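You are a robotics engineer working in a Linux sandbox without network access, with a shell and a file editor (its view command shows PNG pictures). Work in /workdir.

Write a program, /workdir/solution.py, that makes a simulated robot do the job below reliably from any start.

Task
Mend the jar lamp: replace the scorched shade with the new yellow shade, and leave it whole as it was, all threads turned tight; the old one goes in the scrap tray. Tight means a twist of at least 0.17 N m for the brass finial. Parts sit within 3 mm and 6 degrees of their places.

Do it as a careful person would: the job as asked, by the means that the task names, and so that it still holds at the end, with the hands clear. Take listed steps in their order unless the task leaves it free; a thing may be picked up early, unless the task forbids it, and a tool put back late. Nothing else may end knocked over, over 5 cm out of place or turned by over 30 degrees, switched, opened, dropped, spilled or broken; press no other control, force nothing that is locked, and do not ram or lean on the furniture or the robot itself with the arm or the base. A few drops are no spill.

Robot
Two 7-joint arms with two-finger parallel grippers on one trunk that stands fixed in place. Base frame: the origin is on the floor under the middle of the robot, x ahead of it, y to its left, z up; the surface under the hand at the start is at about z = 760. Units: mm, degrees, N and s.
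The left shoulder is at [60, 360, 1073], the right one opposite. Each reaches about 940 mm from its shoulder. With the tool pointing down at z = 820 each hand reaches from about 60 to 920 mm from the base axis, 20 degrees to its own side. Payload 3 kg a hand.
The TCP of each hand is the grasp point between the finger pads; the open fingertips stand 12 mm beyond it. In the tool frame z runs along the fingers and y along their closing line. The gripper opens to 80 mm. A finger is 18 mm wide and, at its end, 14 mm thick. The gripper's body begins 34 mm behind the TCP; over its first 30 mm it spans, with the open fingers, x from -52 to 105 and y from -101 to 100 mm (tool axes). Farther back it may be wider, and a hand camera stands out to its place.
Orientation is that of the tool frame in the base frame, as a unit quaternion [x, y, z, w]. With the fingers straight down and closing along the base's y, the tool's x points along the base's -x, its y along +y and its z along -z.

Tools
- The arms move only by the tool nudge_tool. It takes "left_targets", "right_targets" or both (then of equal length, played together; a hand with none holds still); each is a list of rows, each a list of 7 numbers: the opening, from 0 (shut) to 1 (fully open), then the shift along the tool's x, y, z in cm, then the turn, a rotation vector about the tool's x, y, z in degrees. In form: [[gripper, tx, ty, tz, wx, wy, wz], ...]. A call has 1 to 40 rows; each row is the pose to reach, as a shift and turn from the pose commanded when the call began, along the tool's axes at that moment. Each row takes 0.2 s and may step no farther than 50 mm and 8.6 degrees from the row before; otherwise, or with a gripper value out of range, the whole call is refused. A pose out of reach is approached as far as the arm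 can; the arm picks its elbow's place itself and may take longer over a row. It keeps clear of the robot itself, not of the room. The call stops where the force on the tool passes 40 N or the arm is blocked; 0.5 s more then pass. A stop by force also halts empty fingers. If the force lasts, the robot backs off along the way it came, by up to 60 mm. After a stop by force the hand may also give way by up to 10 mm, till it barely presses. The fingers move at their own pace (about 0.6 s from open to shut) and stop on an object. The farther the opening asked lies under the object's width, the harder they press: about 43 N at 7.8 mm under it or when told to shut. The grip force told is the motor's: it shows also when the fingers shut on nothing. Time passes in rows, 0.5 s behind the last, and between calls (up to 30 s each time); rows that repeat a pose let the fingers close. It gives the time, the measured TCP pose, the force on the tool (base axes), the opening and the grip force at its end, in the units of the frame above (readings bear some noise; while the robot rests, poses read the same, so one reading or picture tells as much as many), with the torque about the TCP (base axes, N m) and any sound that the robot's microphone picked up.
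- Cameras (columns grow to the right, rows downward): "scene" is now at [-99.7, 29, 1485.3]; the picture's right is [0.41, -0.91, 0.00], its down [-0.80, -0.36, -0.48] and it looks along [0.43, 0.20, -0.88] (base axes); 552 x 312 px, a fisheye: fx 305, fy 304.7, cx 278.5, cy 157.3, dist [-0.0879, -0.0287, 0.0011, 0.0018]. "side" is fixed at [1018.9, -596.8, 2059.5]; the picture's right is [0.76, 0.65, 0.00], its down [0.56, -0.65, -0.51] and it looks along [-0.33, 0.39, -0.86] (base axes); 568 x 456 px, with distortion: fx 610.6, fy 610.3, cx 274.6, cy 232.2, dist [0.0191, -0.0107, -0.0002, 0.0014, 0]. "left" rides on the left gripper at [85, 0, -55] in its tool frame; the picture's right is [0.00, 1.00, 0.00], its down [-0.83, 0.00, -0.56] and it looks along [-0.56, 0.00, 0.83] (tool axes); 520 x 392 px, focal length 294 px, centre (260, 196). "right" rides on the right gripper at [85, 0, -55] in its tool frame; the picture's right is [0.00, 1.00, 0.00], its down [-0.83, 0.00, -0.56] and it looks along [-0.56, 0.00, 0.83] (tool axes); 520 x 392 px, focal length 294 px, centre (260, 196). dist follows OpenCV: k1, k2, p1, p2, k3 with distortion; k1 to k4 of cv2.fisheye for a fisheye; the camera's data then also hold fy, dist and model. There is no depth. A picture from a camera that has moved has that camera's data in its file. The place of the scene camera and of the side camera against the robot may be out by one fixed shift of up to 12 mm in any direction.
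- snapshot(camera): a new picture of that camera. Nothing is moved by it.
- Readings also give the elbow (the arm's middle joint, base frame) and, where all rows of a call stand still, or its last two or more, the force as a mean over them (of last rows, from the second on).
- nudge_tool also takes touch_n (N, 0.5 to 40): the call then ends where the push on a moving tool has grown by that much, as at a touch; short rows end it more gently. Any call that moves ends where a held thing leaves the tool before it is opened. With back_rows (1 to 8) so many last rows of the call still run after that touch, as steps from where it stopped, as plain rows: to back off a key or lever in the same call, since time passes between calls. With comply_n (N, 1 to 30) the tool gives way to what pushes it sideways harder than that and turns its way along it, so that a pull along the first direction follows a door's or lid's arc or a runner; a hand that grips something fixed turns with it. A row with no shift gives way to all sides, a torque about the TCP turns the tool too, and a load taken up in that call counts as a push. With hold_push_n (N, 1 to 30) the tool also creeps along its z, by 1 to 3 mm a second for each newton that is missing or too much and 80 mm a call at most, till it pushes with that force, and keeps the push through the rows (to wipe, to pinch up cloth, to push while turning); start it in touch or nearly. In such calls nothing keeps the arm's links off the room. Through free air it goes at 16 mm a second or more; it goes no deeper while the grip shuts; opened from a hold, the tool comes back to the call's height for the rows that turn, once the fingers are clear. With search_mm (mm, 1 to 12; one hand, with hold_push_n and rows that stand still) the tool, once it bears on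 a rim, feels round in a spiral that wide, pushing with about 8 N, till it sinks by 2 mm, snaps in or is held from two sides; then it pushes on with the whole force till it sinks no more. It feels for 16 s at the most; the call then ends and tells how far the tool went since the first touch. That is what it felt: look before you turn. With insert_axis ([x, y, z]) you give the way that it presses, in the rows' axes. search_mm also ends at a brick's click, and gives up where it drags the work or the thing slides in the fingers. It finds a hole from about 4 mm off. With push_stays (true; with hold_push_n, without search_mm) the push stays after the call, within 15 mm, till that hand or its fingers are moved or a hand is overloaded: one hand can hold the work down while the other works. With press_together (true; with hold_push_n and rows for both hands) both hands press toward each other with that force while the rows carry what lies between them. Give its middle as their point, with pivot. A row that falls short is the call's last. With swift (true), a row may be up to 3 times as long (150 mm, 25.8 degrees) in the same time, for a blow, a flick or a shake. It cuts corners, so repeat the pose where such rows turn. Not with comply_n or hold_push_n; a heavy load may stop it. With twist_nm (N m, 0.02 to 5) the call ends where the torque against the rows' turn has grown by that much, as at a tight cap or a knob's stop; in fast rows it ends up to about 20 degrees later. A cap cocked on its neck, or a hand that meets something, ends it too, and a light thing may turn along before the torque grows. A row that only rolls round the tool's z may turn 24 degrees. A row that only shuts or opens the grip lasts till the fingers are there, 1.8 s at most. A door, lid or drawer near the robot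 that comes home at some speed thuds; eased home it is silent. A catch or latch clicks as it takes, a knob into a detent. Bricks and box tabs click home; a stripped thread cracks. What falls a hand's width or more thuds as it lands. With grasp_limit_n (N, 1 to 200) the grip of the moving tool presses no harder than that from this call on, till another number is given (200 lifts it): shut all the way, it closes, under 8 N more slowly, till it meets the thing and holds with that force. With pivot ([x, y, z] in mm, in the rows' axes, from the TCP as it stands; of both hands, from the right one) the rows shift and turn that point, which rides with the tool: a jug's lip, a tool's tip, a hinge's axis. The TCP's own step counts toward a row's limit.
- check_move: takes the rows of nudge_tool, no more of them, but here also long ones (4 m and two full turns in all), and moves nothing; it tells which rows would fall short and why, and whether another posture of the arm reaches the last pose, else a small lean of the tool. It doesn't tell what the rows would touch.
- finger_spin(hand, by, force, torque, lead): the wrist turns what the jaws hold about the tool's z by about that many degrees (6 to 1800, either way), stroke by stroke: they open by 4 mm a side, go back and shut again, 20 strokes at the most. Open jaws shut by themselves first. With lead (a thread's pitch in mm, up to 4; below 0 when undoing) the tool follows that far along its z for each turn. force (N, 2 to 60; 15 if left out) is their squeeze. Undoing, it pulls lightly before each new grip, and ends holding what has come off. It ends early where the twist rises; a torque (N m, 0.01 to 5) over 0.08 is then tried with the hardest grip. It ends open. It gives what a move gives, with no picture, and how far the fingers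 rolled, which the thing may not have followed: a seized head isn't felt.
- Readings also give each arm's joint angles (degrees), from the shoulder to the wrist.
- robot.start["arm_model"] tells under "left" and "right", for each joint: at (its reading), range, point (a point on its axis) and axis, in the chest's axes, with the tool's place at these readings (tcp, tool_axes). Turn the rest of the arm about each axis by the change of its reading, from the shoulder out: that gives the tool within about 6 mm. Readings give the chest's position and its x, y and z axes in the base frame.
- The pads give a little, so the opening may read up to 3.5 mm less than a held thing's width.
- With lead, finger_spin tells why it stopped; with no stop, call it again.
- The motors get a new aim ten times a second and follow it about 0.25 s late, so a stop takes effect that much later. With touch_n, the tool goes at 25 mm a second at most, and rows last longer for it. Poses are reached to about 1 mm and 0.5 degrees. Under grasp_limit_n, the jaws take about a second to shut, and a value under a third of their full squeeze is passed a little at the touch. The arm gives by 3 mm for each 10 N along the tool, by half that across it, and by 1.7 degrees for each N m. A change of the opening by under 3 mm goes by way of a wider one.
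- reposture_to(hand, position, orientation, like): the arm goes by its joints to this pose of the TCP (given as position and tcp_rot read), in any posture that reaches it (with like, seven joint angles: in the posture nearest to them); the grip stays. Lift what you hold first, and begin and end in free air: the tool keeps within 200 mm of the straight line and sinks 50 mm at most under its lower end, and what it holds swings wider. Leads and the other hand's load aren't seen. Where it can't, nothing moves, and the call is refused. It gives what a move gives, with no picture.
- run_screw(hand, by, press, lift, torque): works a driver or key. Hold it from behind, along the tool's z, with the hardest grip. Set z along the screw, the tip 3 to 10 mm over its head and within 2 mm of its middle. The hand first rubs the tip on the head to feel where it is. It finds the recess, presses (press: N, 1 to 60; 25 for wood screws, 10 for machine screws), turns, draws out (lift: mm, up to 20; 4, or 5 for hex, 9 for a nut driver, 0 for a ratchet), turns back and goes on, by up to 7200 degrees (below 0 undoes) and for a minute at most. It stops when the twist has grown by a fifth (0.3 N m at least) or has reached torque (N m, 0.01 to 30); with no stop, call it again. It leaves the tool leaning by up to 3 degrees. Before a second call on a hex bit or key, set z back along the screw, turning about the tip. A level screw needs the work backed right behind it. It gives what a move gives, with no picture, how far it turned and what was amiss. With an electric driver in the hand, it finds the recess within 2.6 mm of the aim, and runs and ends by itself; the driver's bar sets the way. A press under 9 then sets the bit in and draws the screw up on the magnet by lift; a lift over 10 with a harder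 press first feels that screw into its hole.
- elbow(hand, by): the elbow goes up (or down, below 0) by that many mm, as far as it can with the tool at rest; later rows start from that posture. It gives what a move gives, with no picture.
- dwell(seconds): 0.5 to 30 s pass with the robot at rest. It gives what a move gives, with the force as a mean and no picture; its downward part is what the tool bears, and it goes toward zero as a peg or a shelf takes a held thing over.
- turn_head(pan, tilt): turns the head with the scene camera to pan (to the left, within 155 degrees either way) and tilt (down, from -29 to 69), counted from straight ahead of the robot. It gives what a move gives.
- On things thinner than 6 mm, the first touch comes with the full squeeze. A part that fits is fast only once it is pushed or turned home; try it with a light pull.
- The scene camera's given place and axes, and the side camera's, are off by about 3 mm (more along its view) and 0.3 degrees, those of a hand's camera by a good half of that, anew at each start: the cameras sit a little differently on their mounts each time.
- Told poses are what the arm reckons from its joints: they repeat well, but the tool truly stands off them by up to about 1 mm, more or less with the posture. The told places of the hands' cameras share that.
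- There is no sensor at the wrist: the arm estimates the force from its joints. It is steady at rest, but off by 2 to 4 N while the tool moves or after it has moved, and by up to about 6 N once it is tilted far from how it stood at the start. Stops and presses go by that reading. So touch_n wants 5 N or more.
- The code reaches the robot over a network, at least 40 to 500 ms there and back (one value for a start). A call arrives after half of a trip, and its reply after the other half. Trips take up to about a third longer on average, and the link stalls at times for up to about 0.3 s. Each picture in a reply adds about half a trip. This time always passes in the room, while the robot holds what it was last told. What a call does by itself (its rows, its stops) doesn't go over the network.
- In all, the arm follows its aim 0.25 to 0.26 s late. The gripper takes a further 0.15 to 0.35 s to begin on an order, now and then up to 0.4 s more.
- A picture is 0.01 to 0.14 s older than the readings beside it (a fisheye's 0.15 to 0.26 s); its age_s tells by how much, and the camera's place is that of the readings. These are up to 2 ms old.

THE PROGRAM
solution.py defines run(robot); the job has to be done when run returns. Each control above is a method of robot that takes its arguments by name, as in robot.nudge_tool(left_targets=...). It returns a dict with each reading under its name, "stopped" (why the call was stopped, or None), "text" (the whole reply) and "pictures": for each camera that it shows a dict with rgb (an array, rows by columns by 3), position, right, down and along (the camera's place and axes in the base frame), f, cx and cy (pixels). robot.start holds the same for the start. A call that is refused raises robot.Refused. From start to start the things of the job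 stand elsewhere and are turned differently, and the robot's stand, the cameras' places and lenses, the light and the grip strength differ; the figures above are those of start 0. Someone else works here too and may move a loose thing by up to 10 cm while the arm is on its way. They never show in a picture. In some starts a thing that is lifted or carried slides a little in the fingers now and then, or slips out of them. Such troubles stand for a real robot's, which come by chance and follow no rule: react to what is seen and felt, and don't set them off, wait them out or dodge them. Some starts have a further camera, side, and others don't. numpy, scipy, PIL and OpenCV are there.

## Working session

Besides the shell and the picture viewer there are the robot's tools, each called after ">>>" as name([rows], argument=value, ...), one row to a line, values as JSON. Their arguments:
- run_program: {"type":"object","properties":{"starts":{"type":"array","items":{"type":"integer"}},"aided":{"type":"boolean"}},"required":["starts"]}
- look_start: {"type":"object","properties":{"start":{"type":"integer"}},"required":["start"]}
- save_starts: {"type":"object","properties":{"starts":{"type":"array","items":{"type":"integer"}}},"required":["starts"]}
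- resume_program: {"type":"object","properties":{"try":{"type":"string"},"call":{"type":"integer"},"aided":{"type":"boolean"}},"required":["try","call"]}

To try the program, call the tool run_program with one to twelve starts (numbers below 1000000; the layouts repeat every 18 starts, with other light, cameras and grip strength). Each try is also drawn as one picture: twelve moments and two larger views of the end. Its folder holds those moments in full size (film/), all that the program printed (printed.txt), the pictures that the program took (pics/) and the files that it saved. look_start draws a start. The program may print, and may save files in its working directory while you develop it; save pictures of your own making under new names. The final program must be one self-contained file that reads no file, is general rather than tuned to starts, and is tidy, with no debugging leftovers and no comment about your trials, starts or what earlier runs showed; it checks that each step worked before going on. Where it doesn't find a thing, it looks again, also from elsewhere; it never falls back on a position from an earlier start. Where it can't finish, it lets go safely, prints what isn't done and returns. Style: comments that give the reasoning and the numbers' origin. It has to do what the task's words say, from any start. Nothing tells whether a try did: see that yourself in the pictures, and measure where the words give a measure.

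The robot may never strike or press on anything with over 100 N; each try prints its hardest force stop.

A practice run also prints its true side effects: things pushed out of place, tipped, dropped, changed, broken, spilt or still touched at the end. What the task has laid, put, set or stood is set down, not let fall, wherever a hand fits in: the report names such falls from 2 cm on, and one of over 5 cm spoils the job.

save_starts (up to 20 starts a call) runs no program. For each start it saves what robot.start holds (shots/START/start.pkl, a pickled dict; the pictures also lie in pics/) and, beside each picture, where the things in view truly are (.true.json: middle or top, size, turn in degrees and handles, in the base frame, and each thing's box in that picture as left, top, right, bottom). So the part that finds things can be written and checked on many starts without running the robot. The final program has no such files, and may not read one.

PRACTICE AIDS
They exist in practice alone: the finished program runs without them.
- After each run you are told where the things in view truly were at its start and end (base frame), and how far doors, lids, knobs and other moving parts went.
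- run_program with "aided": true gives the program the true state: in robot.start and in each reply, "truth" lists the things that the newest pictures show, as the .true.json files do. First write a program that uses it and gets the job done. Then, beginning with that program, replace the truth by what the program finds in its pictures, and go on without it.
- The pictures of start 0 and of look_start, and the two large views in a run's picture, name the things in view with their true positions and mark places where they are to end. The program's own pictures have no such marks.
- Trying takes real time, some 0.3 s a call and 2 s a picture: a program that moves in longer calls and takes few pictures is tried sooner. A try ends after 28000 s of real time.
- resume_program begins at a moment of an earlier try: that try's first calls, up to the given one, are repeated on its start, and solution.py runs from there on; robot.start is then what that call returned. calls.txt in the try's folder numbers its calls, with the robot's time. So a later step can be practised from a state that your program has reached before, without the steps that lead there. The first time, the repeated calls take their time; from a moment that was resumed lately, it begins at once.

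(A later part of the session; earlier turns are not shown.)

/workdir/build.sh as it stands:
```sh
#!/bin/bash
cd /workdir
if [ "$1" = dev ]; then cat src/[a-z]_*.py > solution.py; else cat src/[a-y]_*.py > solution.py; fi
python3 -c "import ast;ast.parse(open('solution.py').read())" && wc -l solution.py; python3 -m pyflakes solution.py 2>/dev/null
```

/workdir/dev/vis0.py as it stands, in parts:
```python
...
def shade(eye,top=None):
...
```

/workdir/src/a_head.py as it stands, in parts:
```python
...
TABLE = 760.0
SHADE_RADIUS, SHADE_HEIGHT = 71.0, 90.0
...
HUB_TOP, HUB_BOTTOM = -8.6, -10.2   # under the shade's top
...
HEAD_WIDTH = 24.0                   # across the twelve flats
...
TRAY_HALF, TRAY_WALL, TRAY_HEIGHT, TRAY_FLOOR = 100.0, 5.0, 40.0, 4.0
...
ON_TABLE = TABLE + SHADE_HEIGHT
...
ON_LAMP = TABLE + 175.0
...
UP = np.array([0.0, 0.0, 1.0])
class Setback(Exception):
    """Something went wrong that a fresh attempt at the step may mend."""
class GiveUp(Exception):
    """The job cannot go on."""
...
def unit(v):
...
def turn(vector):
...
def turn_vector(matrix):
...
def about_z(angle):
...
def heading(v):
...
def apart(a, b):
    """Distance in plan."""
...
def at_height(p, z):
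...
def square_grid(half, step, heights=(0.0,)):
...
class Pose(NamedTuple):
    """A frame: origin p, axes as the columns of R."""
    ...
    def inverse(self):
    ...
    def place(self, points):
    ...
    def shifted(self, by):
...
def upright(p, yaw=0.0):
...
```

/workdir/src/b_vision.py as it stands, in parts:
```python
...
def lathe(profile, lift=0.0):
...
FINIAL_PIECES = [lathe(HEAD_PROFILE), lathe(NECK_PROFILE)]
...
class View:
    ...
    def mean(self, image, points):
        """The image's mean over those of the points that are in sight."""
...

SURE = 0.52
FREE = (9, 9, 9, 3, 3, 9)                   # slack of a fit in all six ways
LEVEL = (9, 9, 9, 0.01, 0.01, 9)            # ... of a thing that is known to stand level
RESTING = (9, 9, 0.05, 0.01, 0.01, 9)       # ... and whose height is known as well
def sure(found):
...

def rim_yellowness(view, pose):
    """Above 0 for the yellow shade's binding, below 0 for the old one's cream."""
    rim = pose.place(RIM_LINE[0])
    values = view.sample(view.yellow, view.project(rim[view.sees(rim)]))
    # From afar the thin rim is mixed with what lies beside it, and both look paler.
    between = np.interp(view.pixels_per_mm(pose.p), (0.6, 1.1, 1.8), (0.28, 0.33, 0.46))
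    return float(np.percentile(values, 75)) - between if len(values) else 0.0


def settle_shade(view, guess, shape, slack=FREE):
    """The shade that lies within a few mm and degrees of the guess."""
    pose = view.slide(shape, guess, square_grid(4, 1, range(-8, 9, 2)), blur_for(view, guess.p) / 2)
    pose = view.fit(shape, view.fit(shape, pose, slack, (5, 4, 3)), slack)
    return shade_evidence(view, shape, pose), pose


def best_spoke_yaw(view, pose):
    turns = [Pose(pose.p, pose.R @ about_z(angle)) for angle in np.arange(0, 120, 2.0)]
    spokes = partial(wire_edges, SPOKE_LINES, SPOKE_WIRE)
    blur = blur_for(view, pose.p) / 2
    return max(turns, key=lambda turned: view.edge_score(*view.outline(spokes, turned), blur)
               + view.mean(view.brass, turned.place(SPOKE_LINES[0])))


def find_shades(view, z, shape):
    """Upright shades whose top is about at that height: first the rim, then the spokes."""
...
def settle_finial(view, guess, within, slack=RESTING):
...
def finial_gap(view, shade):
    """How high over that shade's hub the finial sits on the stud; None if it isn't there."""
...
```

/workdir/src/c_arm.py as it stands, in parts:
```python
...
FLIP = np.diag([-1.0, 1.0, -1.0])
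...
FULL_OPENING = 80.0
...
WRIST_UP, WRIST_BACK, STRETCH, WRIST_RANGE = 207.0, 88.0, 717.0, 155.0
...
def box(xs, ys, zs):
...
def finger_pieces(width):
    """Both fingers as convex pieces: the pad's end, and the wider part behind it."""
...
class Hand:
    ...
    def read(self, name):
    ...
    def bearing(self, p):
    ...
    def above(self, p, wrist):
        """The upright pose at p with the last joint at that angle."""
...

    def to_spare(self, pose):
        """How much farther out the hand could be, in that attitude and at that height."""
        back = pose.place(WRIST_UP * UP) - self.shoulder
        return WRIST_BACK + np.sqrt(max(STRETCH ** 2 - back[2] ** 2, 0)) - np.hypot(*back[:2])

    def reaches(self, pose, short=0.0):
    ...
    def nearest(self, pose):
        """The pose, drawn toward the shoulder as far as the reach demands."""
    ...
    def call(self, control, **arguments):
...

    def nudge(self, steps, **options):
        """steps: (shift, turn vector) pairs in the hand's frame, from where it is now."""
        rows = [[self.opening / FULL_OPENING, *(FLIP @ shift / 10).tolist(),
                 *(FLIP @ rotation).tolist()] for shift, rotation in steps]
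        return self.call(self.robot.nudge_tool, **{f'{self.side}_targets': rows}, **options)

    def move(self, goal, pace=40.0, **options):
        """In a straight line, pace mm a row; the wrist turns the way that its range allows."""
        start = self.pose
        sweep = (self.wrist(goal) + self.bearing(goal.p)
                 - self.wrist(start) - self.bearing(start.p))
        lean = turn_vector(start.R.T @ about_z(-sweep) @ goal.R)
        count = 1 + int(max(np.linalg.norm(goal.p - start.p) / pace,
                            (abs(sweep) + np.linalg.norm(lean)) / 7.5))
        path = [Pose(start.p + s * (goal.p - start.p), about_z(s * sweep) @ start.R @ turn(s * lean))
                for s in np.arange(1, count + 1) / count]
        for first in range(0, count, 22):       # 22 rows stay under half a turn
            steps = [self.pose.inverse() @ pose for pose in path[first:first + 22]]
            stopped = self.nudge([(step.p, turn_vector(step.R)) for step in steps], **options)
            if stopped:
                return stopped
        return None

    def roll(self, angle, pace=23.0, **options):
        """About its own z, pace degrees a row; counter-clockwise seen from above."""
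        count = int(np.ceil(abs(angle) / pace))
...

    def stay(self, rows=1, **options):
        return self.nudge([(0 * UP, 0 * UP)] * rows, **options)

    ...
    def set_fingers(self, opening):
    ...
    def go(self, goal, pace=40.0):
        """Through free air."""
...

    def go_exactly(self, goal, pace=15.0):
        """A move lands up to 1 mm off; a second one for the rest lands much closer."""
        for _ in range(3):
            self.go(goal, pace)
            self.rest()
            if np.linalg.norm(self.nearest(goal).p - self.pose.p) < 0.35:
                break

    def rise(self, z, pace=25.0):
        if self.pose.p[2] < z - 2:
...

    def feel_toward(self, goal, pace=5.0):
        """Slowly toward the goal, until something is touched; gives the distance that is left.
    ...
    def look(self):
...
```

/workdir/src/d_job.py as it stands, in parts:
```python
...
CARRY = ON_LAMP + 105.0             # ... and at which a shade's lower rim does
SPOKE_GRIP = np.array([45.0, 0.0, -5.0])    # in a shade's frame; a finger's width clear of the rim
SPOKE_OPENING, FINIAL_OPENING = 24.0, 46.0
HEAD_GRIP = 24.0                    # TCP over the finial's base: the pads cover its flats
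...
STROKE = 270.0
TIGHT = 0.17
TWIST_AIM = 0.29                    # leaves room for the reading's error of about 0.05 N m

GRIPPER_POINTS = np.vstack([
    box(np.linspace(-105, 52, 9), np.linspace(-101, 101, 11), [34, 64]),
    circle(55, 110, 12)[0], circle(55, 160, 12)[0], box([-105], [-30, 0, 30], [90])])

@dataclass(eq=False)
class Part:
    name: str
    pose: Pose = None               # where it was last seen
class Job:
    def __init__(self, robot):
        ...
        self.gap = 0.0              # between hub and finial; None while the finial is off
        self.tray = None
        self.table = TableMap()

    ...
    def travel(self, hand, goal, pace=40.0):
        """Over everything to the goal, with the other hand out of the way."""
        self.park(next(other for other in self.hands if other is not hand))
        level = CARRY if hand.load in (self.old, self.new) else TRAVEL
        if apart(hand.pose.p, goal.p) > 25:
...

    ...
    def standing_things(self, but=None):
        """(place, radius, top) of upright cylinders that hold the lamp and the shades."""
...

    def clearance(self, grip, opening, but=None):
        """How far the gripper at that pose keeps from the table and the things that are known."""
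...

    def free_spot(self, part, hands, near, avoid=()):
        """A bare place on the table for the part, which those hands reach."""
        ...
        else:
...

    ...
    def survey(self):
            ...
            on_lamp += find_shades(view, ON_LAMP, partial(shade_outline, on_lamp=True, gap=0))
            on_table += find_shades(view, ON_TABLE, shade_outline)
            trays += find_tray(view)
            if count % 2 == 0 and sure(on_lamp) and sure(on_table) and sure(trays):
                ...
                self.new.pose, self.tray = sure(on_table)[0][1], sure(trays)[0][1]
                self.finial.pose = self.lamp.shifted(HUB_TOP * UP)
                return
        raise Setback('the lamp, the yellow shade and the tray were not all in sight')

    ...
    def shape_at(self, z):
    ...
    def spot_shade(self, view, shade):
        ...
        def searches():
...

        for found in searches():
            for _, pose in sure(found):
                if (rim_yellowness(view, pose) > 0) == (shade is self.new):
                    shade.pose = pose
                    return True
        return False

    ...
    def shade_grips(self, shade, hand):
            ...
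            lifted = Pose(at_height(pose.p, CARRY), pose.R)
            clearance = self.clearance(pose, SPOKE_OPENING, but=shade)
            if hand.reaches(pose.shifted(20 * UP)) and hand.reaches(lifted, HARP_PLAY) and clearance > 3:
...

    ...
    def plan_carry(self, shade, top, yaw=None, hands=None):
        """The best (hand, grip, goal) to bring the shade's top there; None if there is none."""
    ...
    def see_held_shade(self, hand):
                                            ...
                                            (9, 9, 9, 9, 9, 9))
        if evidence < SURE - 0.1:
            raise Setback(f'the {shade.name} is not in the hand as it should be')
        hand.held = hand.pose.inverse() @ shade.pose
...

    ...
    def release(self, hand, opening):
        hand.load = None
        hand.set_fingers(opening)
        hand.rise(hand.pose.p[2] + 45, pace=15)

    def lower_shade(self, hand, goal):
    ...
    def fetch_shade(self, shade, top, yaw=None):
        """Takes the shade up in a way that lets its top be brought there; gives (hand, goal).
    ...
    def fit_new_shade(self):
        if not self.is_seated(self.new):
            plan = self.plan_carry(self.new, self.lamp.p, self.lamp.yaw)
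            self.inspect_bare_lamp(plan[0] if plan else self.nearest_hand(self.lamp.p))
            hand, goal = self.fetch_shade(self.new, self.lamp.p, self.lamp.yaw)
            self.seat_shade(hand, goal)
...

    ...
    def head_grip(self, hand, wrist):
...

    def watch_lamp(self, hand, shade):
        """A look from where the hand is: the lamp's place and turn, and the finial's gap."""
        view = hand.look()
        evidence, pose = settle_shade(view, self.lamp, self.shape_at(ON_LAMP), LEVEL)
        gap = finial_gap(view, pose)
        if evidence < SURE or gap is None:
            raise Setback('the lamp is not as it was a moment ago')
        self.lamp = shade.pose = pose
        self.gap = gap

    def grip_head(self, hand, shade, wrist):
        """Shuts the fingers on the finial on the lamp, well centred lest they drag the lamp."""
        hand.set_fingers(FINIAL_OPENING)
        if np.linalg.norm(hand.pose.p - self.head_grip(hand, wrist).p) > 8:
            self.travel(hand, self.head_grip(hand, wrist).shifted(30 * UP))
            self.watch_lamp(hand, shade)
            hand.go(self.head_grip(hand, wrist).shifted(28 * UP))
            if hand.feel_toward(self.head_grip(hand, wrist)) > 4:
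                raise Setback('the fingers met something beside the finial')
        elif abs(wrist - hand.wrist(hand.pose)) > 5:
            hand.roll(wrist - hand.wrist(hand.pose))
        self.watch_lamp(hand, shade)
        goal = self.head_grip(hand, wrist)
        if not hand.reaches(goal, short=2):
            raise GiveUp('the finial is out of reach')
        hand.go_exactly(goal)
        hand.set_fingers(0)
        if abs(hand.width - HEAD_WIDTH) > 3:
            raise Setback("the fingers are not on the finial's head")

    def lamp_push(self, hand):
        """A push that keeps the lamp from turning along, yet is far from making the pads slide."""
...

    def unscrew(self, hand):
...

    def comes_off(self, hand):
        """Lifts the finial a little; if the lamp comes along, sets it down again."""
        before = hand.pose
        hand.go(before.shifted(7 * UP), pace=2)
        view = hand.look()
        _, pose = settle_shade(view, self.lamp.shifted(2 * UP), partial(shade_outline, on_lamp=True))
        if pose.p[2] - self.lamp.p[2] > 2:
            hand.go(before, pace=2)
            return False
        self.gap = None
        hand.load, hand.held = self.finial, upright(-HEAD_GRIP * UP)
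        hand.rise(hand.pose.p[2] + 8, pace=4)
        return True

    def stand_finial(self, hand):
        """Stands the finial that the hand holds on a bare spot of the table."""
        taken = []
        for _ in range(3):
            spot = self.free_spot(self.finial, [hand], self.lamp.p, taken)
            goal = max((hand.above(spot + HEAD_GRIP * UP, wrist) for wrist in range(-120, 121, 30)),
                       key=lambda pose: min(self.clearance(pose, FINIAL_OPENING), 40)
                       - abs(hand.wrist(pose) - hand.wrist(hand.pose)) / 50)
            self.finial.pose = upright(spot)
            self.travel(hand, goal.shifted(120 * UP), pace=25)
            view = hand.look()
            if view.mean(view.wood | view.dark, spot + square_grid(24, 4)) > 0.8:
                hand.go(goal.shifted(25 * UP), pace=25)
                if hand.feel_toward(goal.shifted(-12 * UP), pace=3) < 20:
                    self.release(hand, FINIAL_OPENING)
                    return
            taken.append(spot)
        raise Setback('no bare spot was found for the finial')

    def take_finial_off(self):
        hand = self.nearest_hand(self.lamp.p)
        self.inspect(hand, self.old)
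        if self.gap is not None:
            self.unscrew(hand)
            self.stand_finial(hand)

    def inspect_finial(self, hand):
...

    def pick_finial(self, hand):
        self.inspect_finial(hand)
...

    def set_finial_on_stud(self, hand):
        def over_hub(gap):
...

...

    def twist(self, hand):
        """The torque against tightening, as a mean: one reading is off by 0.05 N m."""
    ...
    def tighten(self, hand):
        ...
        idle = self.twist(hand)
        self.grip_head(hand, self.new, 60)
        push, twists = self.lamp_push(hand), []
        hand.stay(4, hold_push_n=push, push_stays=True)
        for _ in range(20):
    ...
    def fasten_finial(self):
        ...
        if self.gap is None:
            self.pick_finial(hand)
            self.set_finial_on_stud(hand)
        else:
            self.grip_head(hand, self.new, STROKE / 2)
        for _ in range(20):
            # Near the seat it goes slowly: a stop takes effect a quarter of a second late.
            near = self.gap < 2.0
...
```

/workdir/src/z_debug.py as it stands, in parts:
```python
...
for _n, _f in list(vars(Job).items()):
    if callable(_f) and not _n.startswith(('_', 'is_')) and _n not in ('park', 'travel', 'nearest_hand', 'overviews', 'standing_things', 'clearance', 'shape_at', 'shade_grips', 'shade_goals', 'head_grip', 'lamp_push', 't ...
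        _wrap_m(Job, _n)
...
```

>>> run_program(starts=[0], aided=true)

```text
start 0: the program ran to its end; ended at 4 s after 31 calls; force stops 0; side effects: none; picture: runs/018_start0/film.png
truly, at the start (base frame, mm): blue jar lamp middle [601.0, -41.0, 849.0], turned -105.0 degrees; yellow shade middle [648.0, 373.0, 805.0], turned -134.0 degrees; brass finial middle [601.0, -41.0, 944.0], turned -105.0 degrees; scorched shade middle [601.0, -41.0, 890.0], turned -105.0 degrees; scrap tray top [611.0, -317.0, 764.0], turned -84.0 degrees; scrap tray middle [611.0, -317.0, 780.0], turned -84.0 degrees
truly, at the end (base frame, mm): blue jar lamp middle [601.0, -41.0, 849.0], turned -105.0 degrees; yellow shade middle [648.0, 373.0, 805.0], turned -134.0 degrees; brass finial middle [601.0, -41.0, 944.0], turned -105.0 degrees; scorched shade middle [601.0, -41.0, 890.0], turned -105.0 degrees; scrap tray top [611.0, -317.0, 764.0], turned -84.0 degrees; scrap tray middle [611.0, -317.0, 780.0], turned -84.0 degrees
 [25.0, 25.0, 35.0], 'yaw': -105.0, 'tilt': 0, 'foot_top_z': [927.0, 962.0]}, {'name': 'scorched shade', 'centre': [601.0, -41.0, 890.0], 'size': [142.0, 142.0, 90.0], 'yaw': -105.0, 'tilt': 0, 'foot_top_z': [845.0, 935.0], 'handles': [[645.0, -53.0, 930.0]]}, {'name': 'scrap tray', 'top': [611.0, -317.0, 764.0], 'size': [190.0, 190.0], 'yaw': -84.0}, {'name': 'scrap tray', 'centre': [611.0, -317.0, 780.0], 'size': [200.0, 200.0, 40.0], 'yaw': -84.0, 'tilt': 0, 'foot_top_z': [760.0, 800.0]}]}
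[520, 100, 790] 135 {'stopped': None, 'text': 'every row is in reach', 'every row is in reach': '', 'truth': [{'name': 'blue jar lamp', 'centre': [601.0, -41.0, 849.0], 'size': [108.0, 108.0, 179.0], 'yaw': -105.0, 'tilt': 0, 'foot_top_z': [760.0, 939.0]}, {'name': 'yellow shade', 'centre': [648.0, 373.0, 805.0], 'size': [142.0, 142.0, 90.0], 'yaw': -134.0, 'tilt': 0, 'foot_top_z': [760.0, 850.0], 'handles': [[680.0, 342.0, 845.0]]}, {'name': 'brass finial', 'centre': [601.0, -41.0, 944.0], 'size': [25.0, 25.0, 35.0], 'yaw': -105.0, 'tilt': 0, 'foot_top_z': [927.0, 962.0]}, {'name': 'scorched shade', 'centre': [601.0, -41.0, 890.0], 'size': [142.0, 142.0, 90.0], 'yaw': -105.0, 'tilt': 0, 'foot_top_z': [845.0, 935.0], 'handles': [[645.0, -53.0, 930.0]]}, {'name': 'scrap tray', 'top': [611.0, -317.0, 764.0], 'size': [190.0, 190.0], 'yaw': -84.0}, {'name': 'scrap tray', 'centre': [611.0, -317.0, 780.0], 'size': [200.0, 200.0, 40.0], 'yaw': -84.0, 'tilt': 0, 'foot_top_z': [760.0, 800.0]}]}
[520, 100, 790] 150 {'stopped': None, 'text': 'every row is in reach', 'every row is in reach': '', 'truth': [{'name': 'blue jar lamp', 'centre': [601.0, -41.0, 849.0], 'size': [108.0, 108.0, 179.0], 'yaw': -105.0, 'tilt': 0, 'foot_top_z': [760.0, 939.0]}, {'name': 'yellow shade', 'centre': [648.0, 373.0, 805.0], 'size': [142.0, 142.0, 90.0], 'yaw': -134.0, 'tilt': 0, 'foot_top_z': [760.0, 850.0], 'handles': [[680.0, 342.0, 845.0]]}, {'name': 'brass finial', 'centre': [601.0, -41.0, 944.0], 'size': [25.0, 25.0, 35.0], 'yaw': -105.0, 'tilt': 0, 'foot_top_z': [927.0, 962.0]}, {'name': 'scorched shade', 'centre': [601.0, -41.0, 890.0], 'size': [142.0, 142.0, 90.0], 'yaw': -105.0, 'tilt': 0, 'foot_top_z': [845.0, 935.0], 'handles': [[645.0, -53.0, 930.0]]}, {'name': 'scrap tray', 'top': [611.0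, -317.0, 764.0], 'size': [190.0, 190.0], 'yaw': -84.0}, {'name': 'scrap tray', 'centre': [611.0, -317.0, 780.0], 'size': [200.0, 200.0, 40.0], 'yaw': -84.0, 'tilt': 0, 'foot_top_z': [760.0, 800.0]}]}
```

```bash
cd /workdir && sed "s/, 'truth'.*//; s/{'stopped': None, 'text': //" runs/018_start0/printed.txt | cut -c1-260
```

```text
[560, -150, 790] -150 'every row is in reach', 'every row is in reach': ''
[560, -150, 790] -120 'every row is in reach', 'every row is in reach': ''
[560, -150, 790] -90 'every row is in reach', 'every row is in reach': ''
[560, -150, 790] -45 'every row is in reach', 'every row is in reach': ''
[560, -150, 790] 0 'every row is in reach', 'every row is in reach': ''
[560, -150, 790] 45 'every row is in reach', 'every row is in reach': ''
[560, -150, 790] 90 'every row is in reach', 'every row is in reach': ''
[560, -150, 790] 120 'right hand would fall short: row 3 (row 3: joint 5 at its end (1 is at the shoulder); short by 12.0 mm and 31.0 degrees; another posture of the arm reaches the last pose)', 'right hand would fall short': 'row 3 (row 3: joint 5 at its end 
[560, -150, 790] 135 'right hand would fall short: row 3 (row 3: joint 5 at its end (1 is at the shoulder); short by 5.0 mm and 9.0 degrees; no clear posture reaches the last pose from here; it does with the tool turned by [8.0, 3.0, 12.0] degrees about the ba
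[560, -150, 790] 150 'every row is in reach', 'every row is in reach': ''
[700, -200, 790] -150 'every row is in reach', 'every row is in reach': ''
[700, -200, 790] -120 'every row is in reach', 'every row is in reach': ''
[700, -200, 790] -90 'right hand would fall short: row 3 (row 3: the arm is stretched; short by 18.0 mm and 3.0 degrees; no clear posture reaches the last pose from here; it does with the tool turned by [14.0, -9.0, -25.0] degrees about the base axes)', 'right
[700, -200, 790] -45 'right hand would fall short: row 3 (row 3: the arm is stretched; short by 62.0 mm and 9.0 degrees; no clear posture reaches the last pose from here)', 'right hand would fall short': 'row 3 (row 3: the arm is stretched; short by 62.0 mm an
[700, -200, 790] 0 'right hand would fall short: row 3 (row 3: the arm is stretched; short by 21.0 mm and 4.0 degrees; no clear posture reaches the last pose from here; it does with the tool turned by [-9.0, -14.0, 25.0] degrees about the base axes)', 'right h
[700, -200, 790] 45 'every row is in reach', 'every row is in reach': ''
[700, -200, 790] 90 'every row is in reach', 'every row is in reach': ''
[700, -200, 790] 120 'every row is in reach', 'every row is in reach': ''
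[700, -200, 790] 135 'every row is in reach', 'every row is in reach': ''
[700, -200, 790] 150 'every row is in reach', 'every row is in reach': ''
[520, 100, 790] -150 'every row is in reach', 'every row is in reach': ''
[520, 100, 790] -120 'every row is in reach', 'every row is in reach': ''
[520, 100, 790] -90 'right hand would fall short: row 3 (row 3: the arm is stretched; short by 8.0 mm and 1.0 degrees; no clear posture reaches the last pose from here; it does with the tool turned by [6.0, -11.0, -9.0] degrees about the base axes)', 'right ha
[520, 100, 790] -45 'right hand would fall short: row 3 (row 3: the arm is stretched; short by 60.0 mm and 9.0 degrees; no clear posture reaches the last pose from here; it does with the tool turned by [21.0, -21.0, 0.0] degrees about the base axes)', 'right h
[520, 100, 790] 0 'right hand would fall short: row 3 (row 3: the arm is stretched; short by 11.0 mm and 2.0 degrees; no clear posture reaches the last pose from here; it does with the tool turned by [0.0, -17.0, 25.0] degrees about the base axes)', 'right han
[520, 100, 790] 45 'every row is in reach', 'every row is in reach': ''
[520, 100, 790] 90 'every row is in reach', 'every row is in reach': ''
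[520, 100, 790] 120 'every row is in reach', 'every row is in reach': ''
[520, 100, 790] 135 'every row is in reach', 'every row is in reach': ''
[520, 100, 790] 150 'every row is in reach', 'every row is in reach': ''
```

```bash
cd /workdir && python3 - <<'E'
import re
def sub(path, pairs):
    s=open(path).read()
    for a,b in pairs:
        assert s.count(a)==1,(path,a,s.count(a))
        s=s.replace(a,b)
    open(path,'w').write(s)
def between(path,a,b,new):
    s=open(path).read(); i=s.index(a); j=s.index(b,i); open(path,'w').write(s[:i]+new+s[j:])
import pickle; 
open('/workdir/dev/ed.py','w').write('''
def sub(path, pairs):
    s=open(path).read()
    for a,b in pairs:
        assert s.count(a)==1,(path,a,s.count(a))
        s=s.replace(a,b)
    open(path,'w').write(s)
def between(path,a,b,new):
    s=open(path).read(); i=s.index(a); j=s.index(b,i) if b else len(s); open(path,'w').write(s[:i]+new+s[j:])
A,V,H,J=('/workdir/src/'+n for n in ('a_head.py','b_vision.py','c_arm.py','d_job.py'))
''')
V='/workdir/src/b_vision.py'; H='/workdir/src/c_arm.py'; J='/workdir/src/d_job.py'
between(V,'def rim_yellowness','def settle_shade','''def wall_yellowness(view, pose):
    """The share of a shade's outside that is yellow: a third and more of the new one's."""
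    wall = lathe([(SHADE_RADIUS, z) for z in (-20, -45, -70)])
    eye = pose.inverse().place(view.eye)
    facing = wall[:, :2] @ (eye[:2] - wall[0, :2] * 0) > SHADE_RADIUS ** 2
    return view.mean(view.brass, pose.place(wall[facing]))


''')
sub(V,[("wall[:, :2] @ (eye[:2] - wall[0, :2] * 0) >","wall[:, :2] @ eye[:2] >"),
("np.arange(0, 120, 2.0)]","np.arange(-60, 60, 2.0)]"),
("SURE = 0.52\n","SURE = 0.52\nLIKELY = 0.38                               # enough for a part that is found just where it was\n"),
])
between(H,'    def move(self, goal','    def roll','''    def path(self, goal, pace):
        """Poses on a straight line, pace mm apart; the wrist turns the way its range allows."""
        start = self.pose
        sweep = (self.wrist(goal) + self.bearing(goal.p)
                 - self.wrist(start) - self.bearing(start.p))
        lean = turn_vector(start.R.T @ about_z(-sweep) @ goal.R)
        count = 1 + int(max(np.linalg.norm(goal.p - start.p) / pace,
                            (abs(sweep) + np.linalg.norm(lean)) / 7.5))
        return [Pose(start.p + share * (goal.p - start.p),
                     about_z(share * sweep) @ start.R @ turn(share * lean))
                for share in np.arange(1, count + 1) / count]

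    def steps_to(self, poses):
        steps = [self.pose.inverse() @ pose for pose in poses]
        return [(step.p, turn_vector(step.R)) for step in steps]

    def can_go(self, goal):
        """Asks the robot: a hand that leans far meets limits that reaches() doesn't know."""
        rows = self.rows(self.steps_to(self.path(goal, 40.0)[::-3][::-1]))
        return 'fall short' not in self.robot.check_move(**rows)['text']

    def move(self, goal, pace=40.0, **options):
        path = self.path(goal, pace)
        for first in range(0, len(path), 22):       # 22 rows stay under half a turn
            stopped = self.nudge(self.steps_to(path[first:first + 22]), **options)
            if stopped:
                return stopped
        return None

''')
between(H,'    def nudge','    def path','''    def rows(self, steps):
        """steps: (shift, turn vector) pairs in the hand's frame, from where it is now."""
        return {f'{self.side}_targets': [[self.opening / FULL_OPENING, *(FLIP @ shift / 10).tolist(),
                                          *(FLIP @ angle).tolist()] for shift, angle in steps]}

    def nudge(self, steps, **options):
        return self.call(self.robot.nudge_tool, **self.rows(steps), **options)

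''')
between(H,'    def roll','    def stay','''    def roll(self, angle, pace=23.0, after_lift=0.0, **options):
        """About its own z, pace degrees a row; counter-clockwise seen from above."""
        angles = np.linspace(0, angle, 1 + int(np.ceil(abs(angle) / pace)))[0 if after_lift else 1:]
        return self.nudge([(after_lift * UP, part * UP) for part in angles], **options)

''')
between(H,'    def go_exactly','    def rise','''    def go_exactly(self, goal, pace=15.0):
        """A move lands up to 1 mm off, differently each time; a poor landing is tried again."""
        for _ in range(3):
            self.go(goal, pace)
            if np.linalg.norm(self.nearest(goal).p - self.pose.p) < 0.8:
                break

''')
sub(H,[('''        """How much farther out the hand could be, in that attitude and at that height."""
        back = pose.place(WRIST_UP * UP) - self.shoulder
        return WRIST_BACK + np.sqrt(max(STRETCH ** 2 - back[2] ** 2, 0)) - np.hypot(*back[:2])
''','''        """How much farther out the hand could be, in that attitude and at that height."""
        arm = self.wrist_centre(pose) - self.shoulder
        return np.sqrt(max(STRETCH ** 2 - arm[2] ** 2, 0)) - np.hypot(*arm[:2])
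'''),
('''    def to_spare(self''','''    def wrist_centre(self, pose):
        shoulder = pose.inverse().place(self.shoulder)
        return pose.place(WRIST_UP * UP + WRIST_BACK * unit(at_height(shoulder, 0)))

    def to_spare(self''')])

sub(J,[("SPOKE_OPENING, FINIAL_OPENING = 24.0, 46.0","SPOKE_OPENING, FINIAL_OPENING = 24.0, 40.0"),
("TIGHT = 0.17\n","BACK_OFF = 11.0                     # how far the arm gives under the hardest push used here\nTIGHT = 0.17\n"),
("""        self.tray = None
""","""        self.spoke_yaw = None       # how the old shade's spokes stood
        self.tray = None
"""),
("""            on_table += find_shades(view, ON_TABLE, shade_outline)
""","""            on_table += [(evidence + wall_yellowness(view, pose), pose)
                         for evidence, pose in sure(find_shades(view, ON_TABLE, shade_outline))]
"""),
("""                self.finial.pose = self.lamp.shifted(HUB_TOP * UP)
""","""                self.finial.pose, self.spoke_yaw = self.lamp.shifted(HUB_TOP * UP), self.lamp.yaw
"""),
("""        for found in searches():
            for _, pose in sure(found):
                if (rim_yellowness(view, pose) > 0) == (shade is self.new):
                    shade.pose = pose
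                    return True
""","""        other = self.new if shade is self.old else self.old
        for found in searches():
            for _, pose in sure(found):
                if apart(pose.p, other.pose.p) > 110:       # two shades can't stand closer
                    shade.pose = upright(pose.p, pose.yaw) if pose.tilt < 2 else pose
                    return True
"""),
("self.clearance(pose, SPOKE_OPENING, but=shade)","self.clearance(hand, pose, SPOKE_OPENING, but=shade)"),
("plan = self.plan_carry(self.new, self.lamp.p, self.lamp.yaw)","plan = self.plan_carry(self.new, self.lamp.p, self.spoke_yaw)"),
("self.fetch_shade(self.new, self.lamp.p, self.lamp.yaw)","self.fetch_shade(self.new, self.lamp.p, self.spoke_yaw)"),
("""        hand.set_fingers(opening)
        hand.rise(hand.pose.p[2] + 45, pace=15)
""","""        hand.set_fingers(opening)
        hand.go(hand.pose @ upright(45 * UP), pace=15)
"""),
("evidence < SURE - 0.1:\n            raise Setback(f'the {shade","evidence < LIKELY:\n            raise Setback(f'the {shade"),
("evidence < SURE - 0.1:\n            raise Setback('the stud","evidence < LIKELY:\n            raise Setback('the stud"),
])
between(J,'    def clearance','    def free_spot','''    def clearance(self, hand, grip, opening, but=None):
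        """How far the hand at that pose keeps from the things that are known; below 0 also
        where it would touch the table."""
        tips = box((-9, 9), (-opening / 2 - 14, opening / 2 + 14), [-12])
        points = np.vstack([grip.place(np.vstack([GRIPPER_POINTS, tips, *finger_pieces(opening)])),
                            hand.wrist_centre(grip) + WRIST_POINTS])
        gaps = [np.maximum(apart(points, p) - radius, points[:, 2] - top)
                for p, radius, top in self.standing_things(but)]
        in_tray = self.tray.inverse().place(points)
        gaps.append(np.maximum(abs(abs(in_tray[:, :2]).max(1) - TRAY_HALF) - TRAY_WALL,
                               in_tray[:, 2]))
        return np.min(gaps) if points[:, 2].min() > TABLE + 2 else -1.0

''')
between(J,'GRIPPER_POINTS =','\n\n@dataclass','''GRIPPER_POINTS = np.vstack([box(np.linspace(-105, 52, 9), np.linspace(-101, 101, 11), [34, 64]),
                            box([-105], [-30, 0, 30], [90]), lathe([(55, 110), (60, 160), (60, 220)])])
WRIST_POINTS = lathe([(0, -65), (46, -46), (65, 0)])
''')
between(J,'    def watch_lamp','    def lamp_push','''    def watch_lamp(self, hand, shade):
        """A look from where the hand is: the lamp's place and turn, and the finial's gap."""
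        view = hand.look()
        guess = best_spoke_yaw(view, self.lamp)     # a shade spins freely once the finial is loose
        evidence, pose = settle_shade(view, guess, self.shape_at(ON_LAMP), LEVEL)
        gap = finial_gap(view, pose)
        if evidence < LIKELY or gap is None:
            raise Setback('the lamp is not as it was a moment ago')
        self.lamp = shade.pose = pose
        self.gap = gap

    def grip_head(self, hand, shade, wrist):
        """Shuts the fingers on the finial on the lamp, well centred lest they drag the lamp."""
        hand.set_fingers(FINIAL_OPENING)
        if np.linalg.norm(hand.pose.p - self.head_grip(hand, wrist).p) < 8:
            # After a push the arm's aim lies deeper than the hand, and the next move goes there.
            hand.roll(wrist - hand.wrist(hand.pose), after_lift=BACK_OFF)
        else:
            self.travel(hand, self.head_grip(hand, wrist).shifted(30 * UP))
        self.watch_lamp(hand, shade)
        goal = self.head_grip(hand, wrist)
        if not hand.reaches(goal, short=2):
            raise GiveUp('the finial is out of reach')
        if hand.pose.p[2] > goal.p[2] + 20 and hand.feel_toward(goal.shifted(5 * UP)) > 4:
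            raise Setback('the fingers met something beside the finial')
        hand.go_exactly(goal)
        hand.set_fingers(0)
        if abs(hand.width - HEAD_WIDTH) > 3:
            raise Setback("the fingers are not on the finial's head")

''')
between(J,'    def comes_off','    def take_finial_off','''    def comes_off(self, hand):
        """A light pull: on the last of the thread it meets the lamp's weight, about 12 N."""
        hand.rest()
        before = hand.read('force')[2]
        if hand.feel_toward(hand.pose.shifted(14 * UP), pace=2) > 4:
            return False
        hand.rest()
        if hand.read('force')[2] < before - 8:
            hand.go(hand.pose.shifted(-14 * UP), pace=2)
            return False
        self.gap = None
        hand.load, hand.held = self.finial, upright(-HEAD_GRIP * UP)
        return True

    def finial_rests(self, hand, spot):
        """(merit, hand pose) for the ways to leave the held finial on that spot."""
        for wrist, pitch in product(range(-135, 136, 15), range(-30, 61, 2)):
            attitude = hand.above(spot, wrist).R @ turn([0, pitch, 0]) @ hand.held.R
            lowest = (np.vstack(FINIAL_PIECES) @ attitude[2]).min()
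            rest = Pose(spot - at_height(HEAD_GRIP * attitude[:, 2], lowest), attitude)
            if rest.tilt < 15:      # it tips over from 22 degrees on; from less it rocks upright
                merit = 200 - 8 * rest.tilt - abs(wrist - hand.wrist(hand.pose)) / 50
            elif abs(rest.tilt - 90) < 2:       # or else lying so that the next grip can right it
                merit = -abs(hand.wrist(upright(spot, heading(-attitude[:, 2])))) / 5 - abs(pitch)
            else:
                continue
            pose = rest @ hand.held.inverse()
            clearance = self.clearance(hand, pose, FINIAL_OPENING)
            if clearance > 5 and hand.to_spare(pose) > 5:
                yield merit + min(clearance, 40) + min(hand.to_spare(pose), 30) / 3, pose

    def best_in_reach(self, hand, choices):
        for _, pose in sorted(choices, key=lambda choice: -choice[0])[:15]:
            if pose.tilt < 5 or hand.can_go(pose):
                return pose
        return None

    def put_finial_down(self, hand):
        """On a bare spot of the table; standing, if the way that it is held allows."""
        unfit = []
        for _ in range(4):
            spot = self.free_spot(self.finial, [hand], hand.pose.p, unfit)
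            unfit.append(spot)
            goal = self.best_in_reach(hand, self.finial_rests(hand, spot))
            if goal is None:
                continue
            self.travel(hand, upright(goal.p + 130 * UP, goal.yaw), pace=25)
            view = hand.look()
            if view.mean(view.wood | view.dark, spot + square_grid(24, 4)) < 0.8:
                continue
            if goal.tilt > 5:
                hand.go(goal.shifted(130 * UP))
            hand.go(goal.shifted(20 * UP), pace=25)
            if hand.feel_toward(goal.shifted(-8 * UP), pace=3) < 14:
                left = hand.pose @ hand.held
                self.finial.pose = upright(at_height(left.p, TABLE)) if left.tilt < 45 else left
                self.release(hand, FINIAL_OPENING)
                return
        raise Setback('no spot was found for the finial')

''')
sub(J,[("            self.unscrew(hand)\n            self.stand_finial(hand)","            self.unscrew(hand)\n            self.put_finial_down(hand)"),
("                self.stand_finial(hand)","                self.put_finial_down(hand)")])
between(J,'    def pick_finial','    def set_finial_on_stud','''    def finial_grips(self, hand):
        """(merit, hand pose) for the ways to take the loose finial by its head."""
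        finial = self.finial.pose
        head = finial.place(HEAD_GRIP * UP)
        if finial.tilt < 45:        # straight from above, or leaning away from what is in the way
            ways = [(hand.above(head, wrist).yaw, pitch, 0.0,
                     -2 * abs(pitch) - abs(wrist - hand.wrist(hand.pose)) / 50)
                    for wrist, pitch in product(range(-150, 151, 15), (0, -25, 25, 45))]
        else:
            # The gripper's body lets it lean 24 degrees toward the camera and 56 the other way.
            # Taken at the one end and left at the other, the finial is within 10 of upright.
            # The TCP stays 5.5 mm short of its axis, so that the fingertips clear the table.
            yaw = heading(-finial.R[:, 2])
            ways = [(yaw, -24, 5.5, 100)] + [(yaw + back, pitch, 5.5, -abs(pitch))
                                             for back, pitch in product((0, 180), (0, -20, 20, 40))]
        for yaw, pitch, short, merit in ways:
            pose = Pose(head, about_z(yaw) @ turn([0, pitch, 0])) @ upright(short * UP)
            clearance = self.clearance(hand, pose, FINIAL_OPENING)
            if clearance > 3 and hand.reaches(pose):
                yield merit + min(clearance, 30), pose

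    def pick_finial(self, hand):
        hand.set_fingers(FINIAL_OPENING)
        grip = self.best_in_reach(hand, self.finial_grips(hand))
        if grip is None:
            raise Setback('the finial lies where the fingers cannot get at it')
        self.travel(hand, grip @ upright(36 * UP))
        evidence, pose = settle_finial(hand.look(), self.finial.pose, 8)
        if evidence < SURE or np.linalg.norm(turn_vector(pose.R @ self.finial.pose.R.T)) > 15:
            raise Setback('the finial has been moved')
        if pose.tilt < 45:
            pose = Pose(pose.p, self.finial.pose.R)
        grip, self.finial.pose = pose @ self.finial.pose.inverse() @ grip, pose
        hand.go_exactly(grip @ upright(30 * UP))
        if hand.feel_toward(grip) > 4:
            raise Setback('the fingers met something beside the finial')
        hand.set_fingers(0)
        if abs(hand.width - HEAD_WIDTH) > 3:
            raise Setback('the fingers missed the finial')
        hand.load, hand.held = self.finial, hand.pose.inverse() @ pose
        hand.go(hand.pose @ upright(30 * UP), pace=10)

    def fetch_finial(self, hand):
        """Gets the finial into that hand, in line with the fingers."""
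        for _ in range(4):
            self.inspect_finial(hand)
            self.pick_finial(hand)
            if hand.held.tilt < 10:
                return
            self.put_finial_down(hand)
        raise Setback('the finial does not stay standing')

''')
sub(J,[("            self.pick_finial(hand)\n            self.set_finial_on_stud(hand)\n        else:\n            self.grip_head(hand, self.new, STROKE / 2)\n        for _ in range(20):\n",
"            self.fetch_finial(hand)\n            self.set_finial_on_stud(hand)\n        for _ in range(20):\n            self.grip_head(hand, self.new, STROKE / 2)\n"),
("                return\n            self.grip_head(hand, self.new, STROKE / 2)\n","                return\n"),
("""        hand.set_fingers(FINIAL_OPENING)
        hand.roll(60 - hand.wrist(hand.pose))
        idle = self.twist(hand)
        self.grip_head(hand, self.new, 60)
        push, twists = self.lamp_push(hand), []
""","""        self.grip_head(hand, self.new, 60)
        idle, push, twists = self.twist(hand), self.lamp_push(hand), []
"""),
("""        level = CARRY if""","""        level = CARRY if"""),
])
E
sed -i "s/'finial_grips', 'lookouts'/'finial_grips', 'finial_rests', 'best_in_reach', 'lookouts'/" src/z_debug.py; ./build.sh dev
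```

```text
1528 solution.py
```

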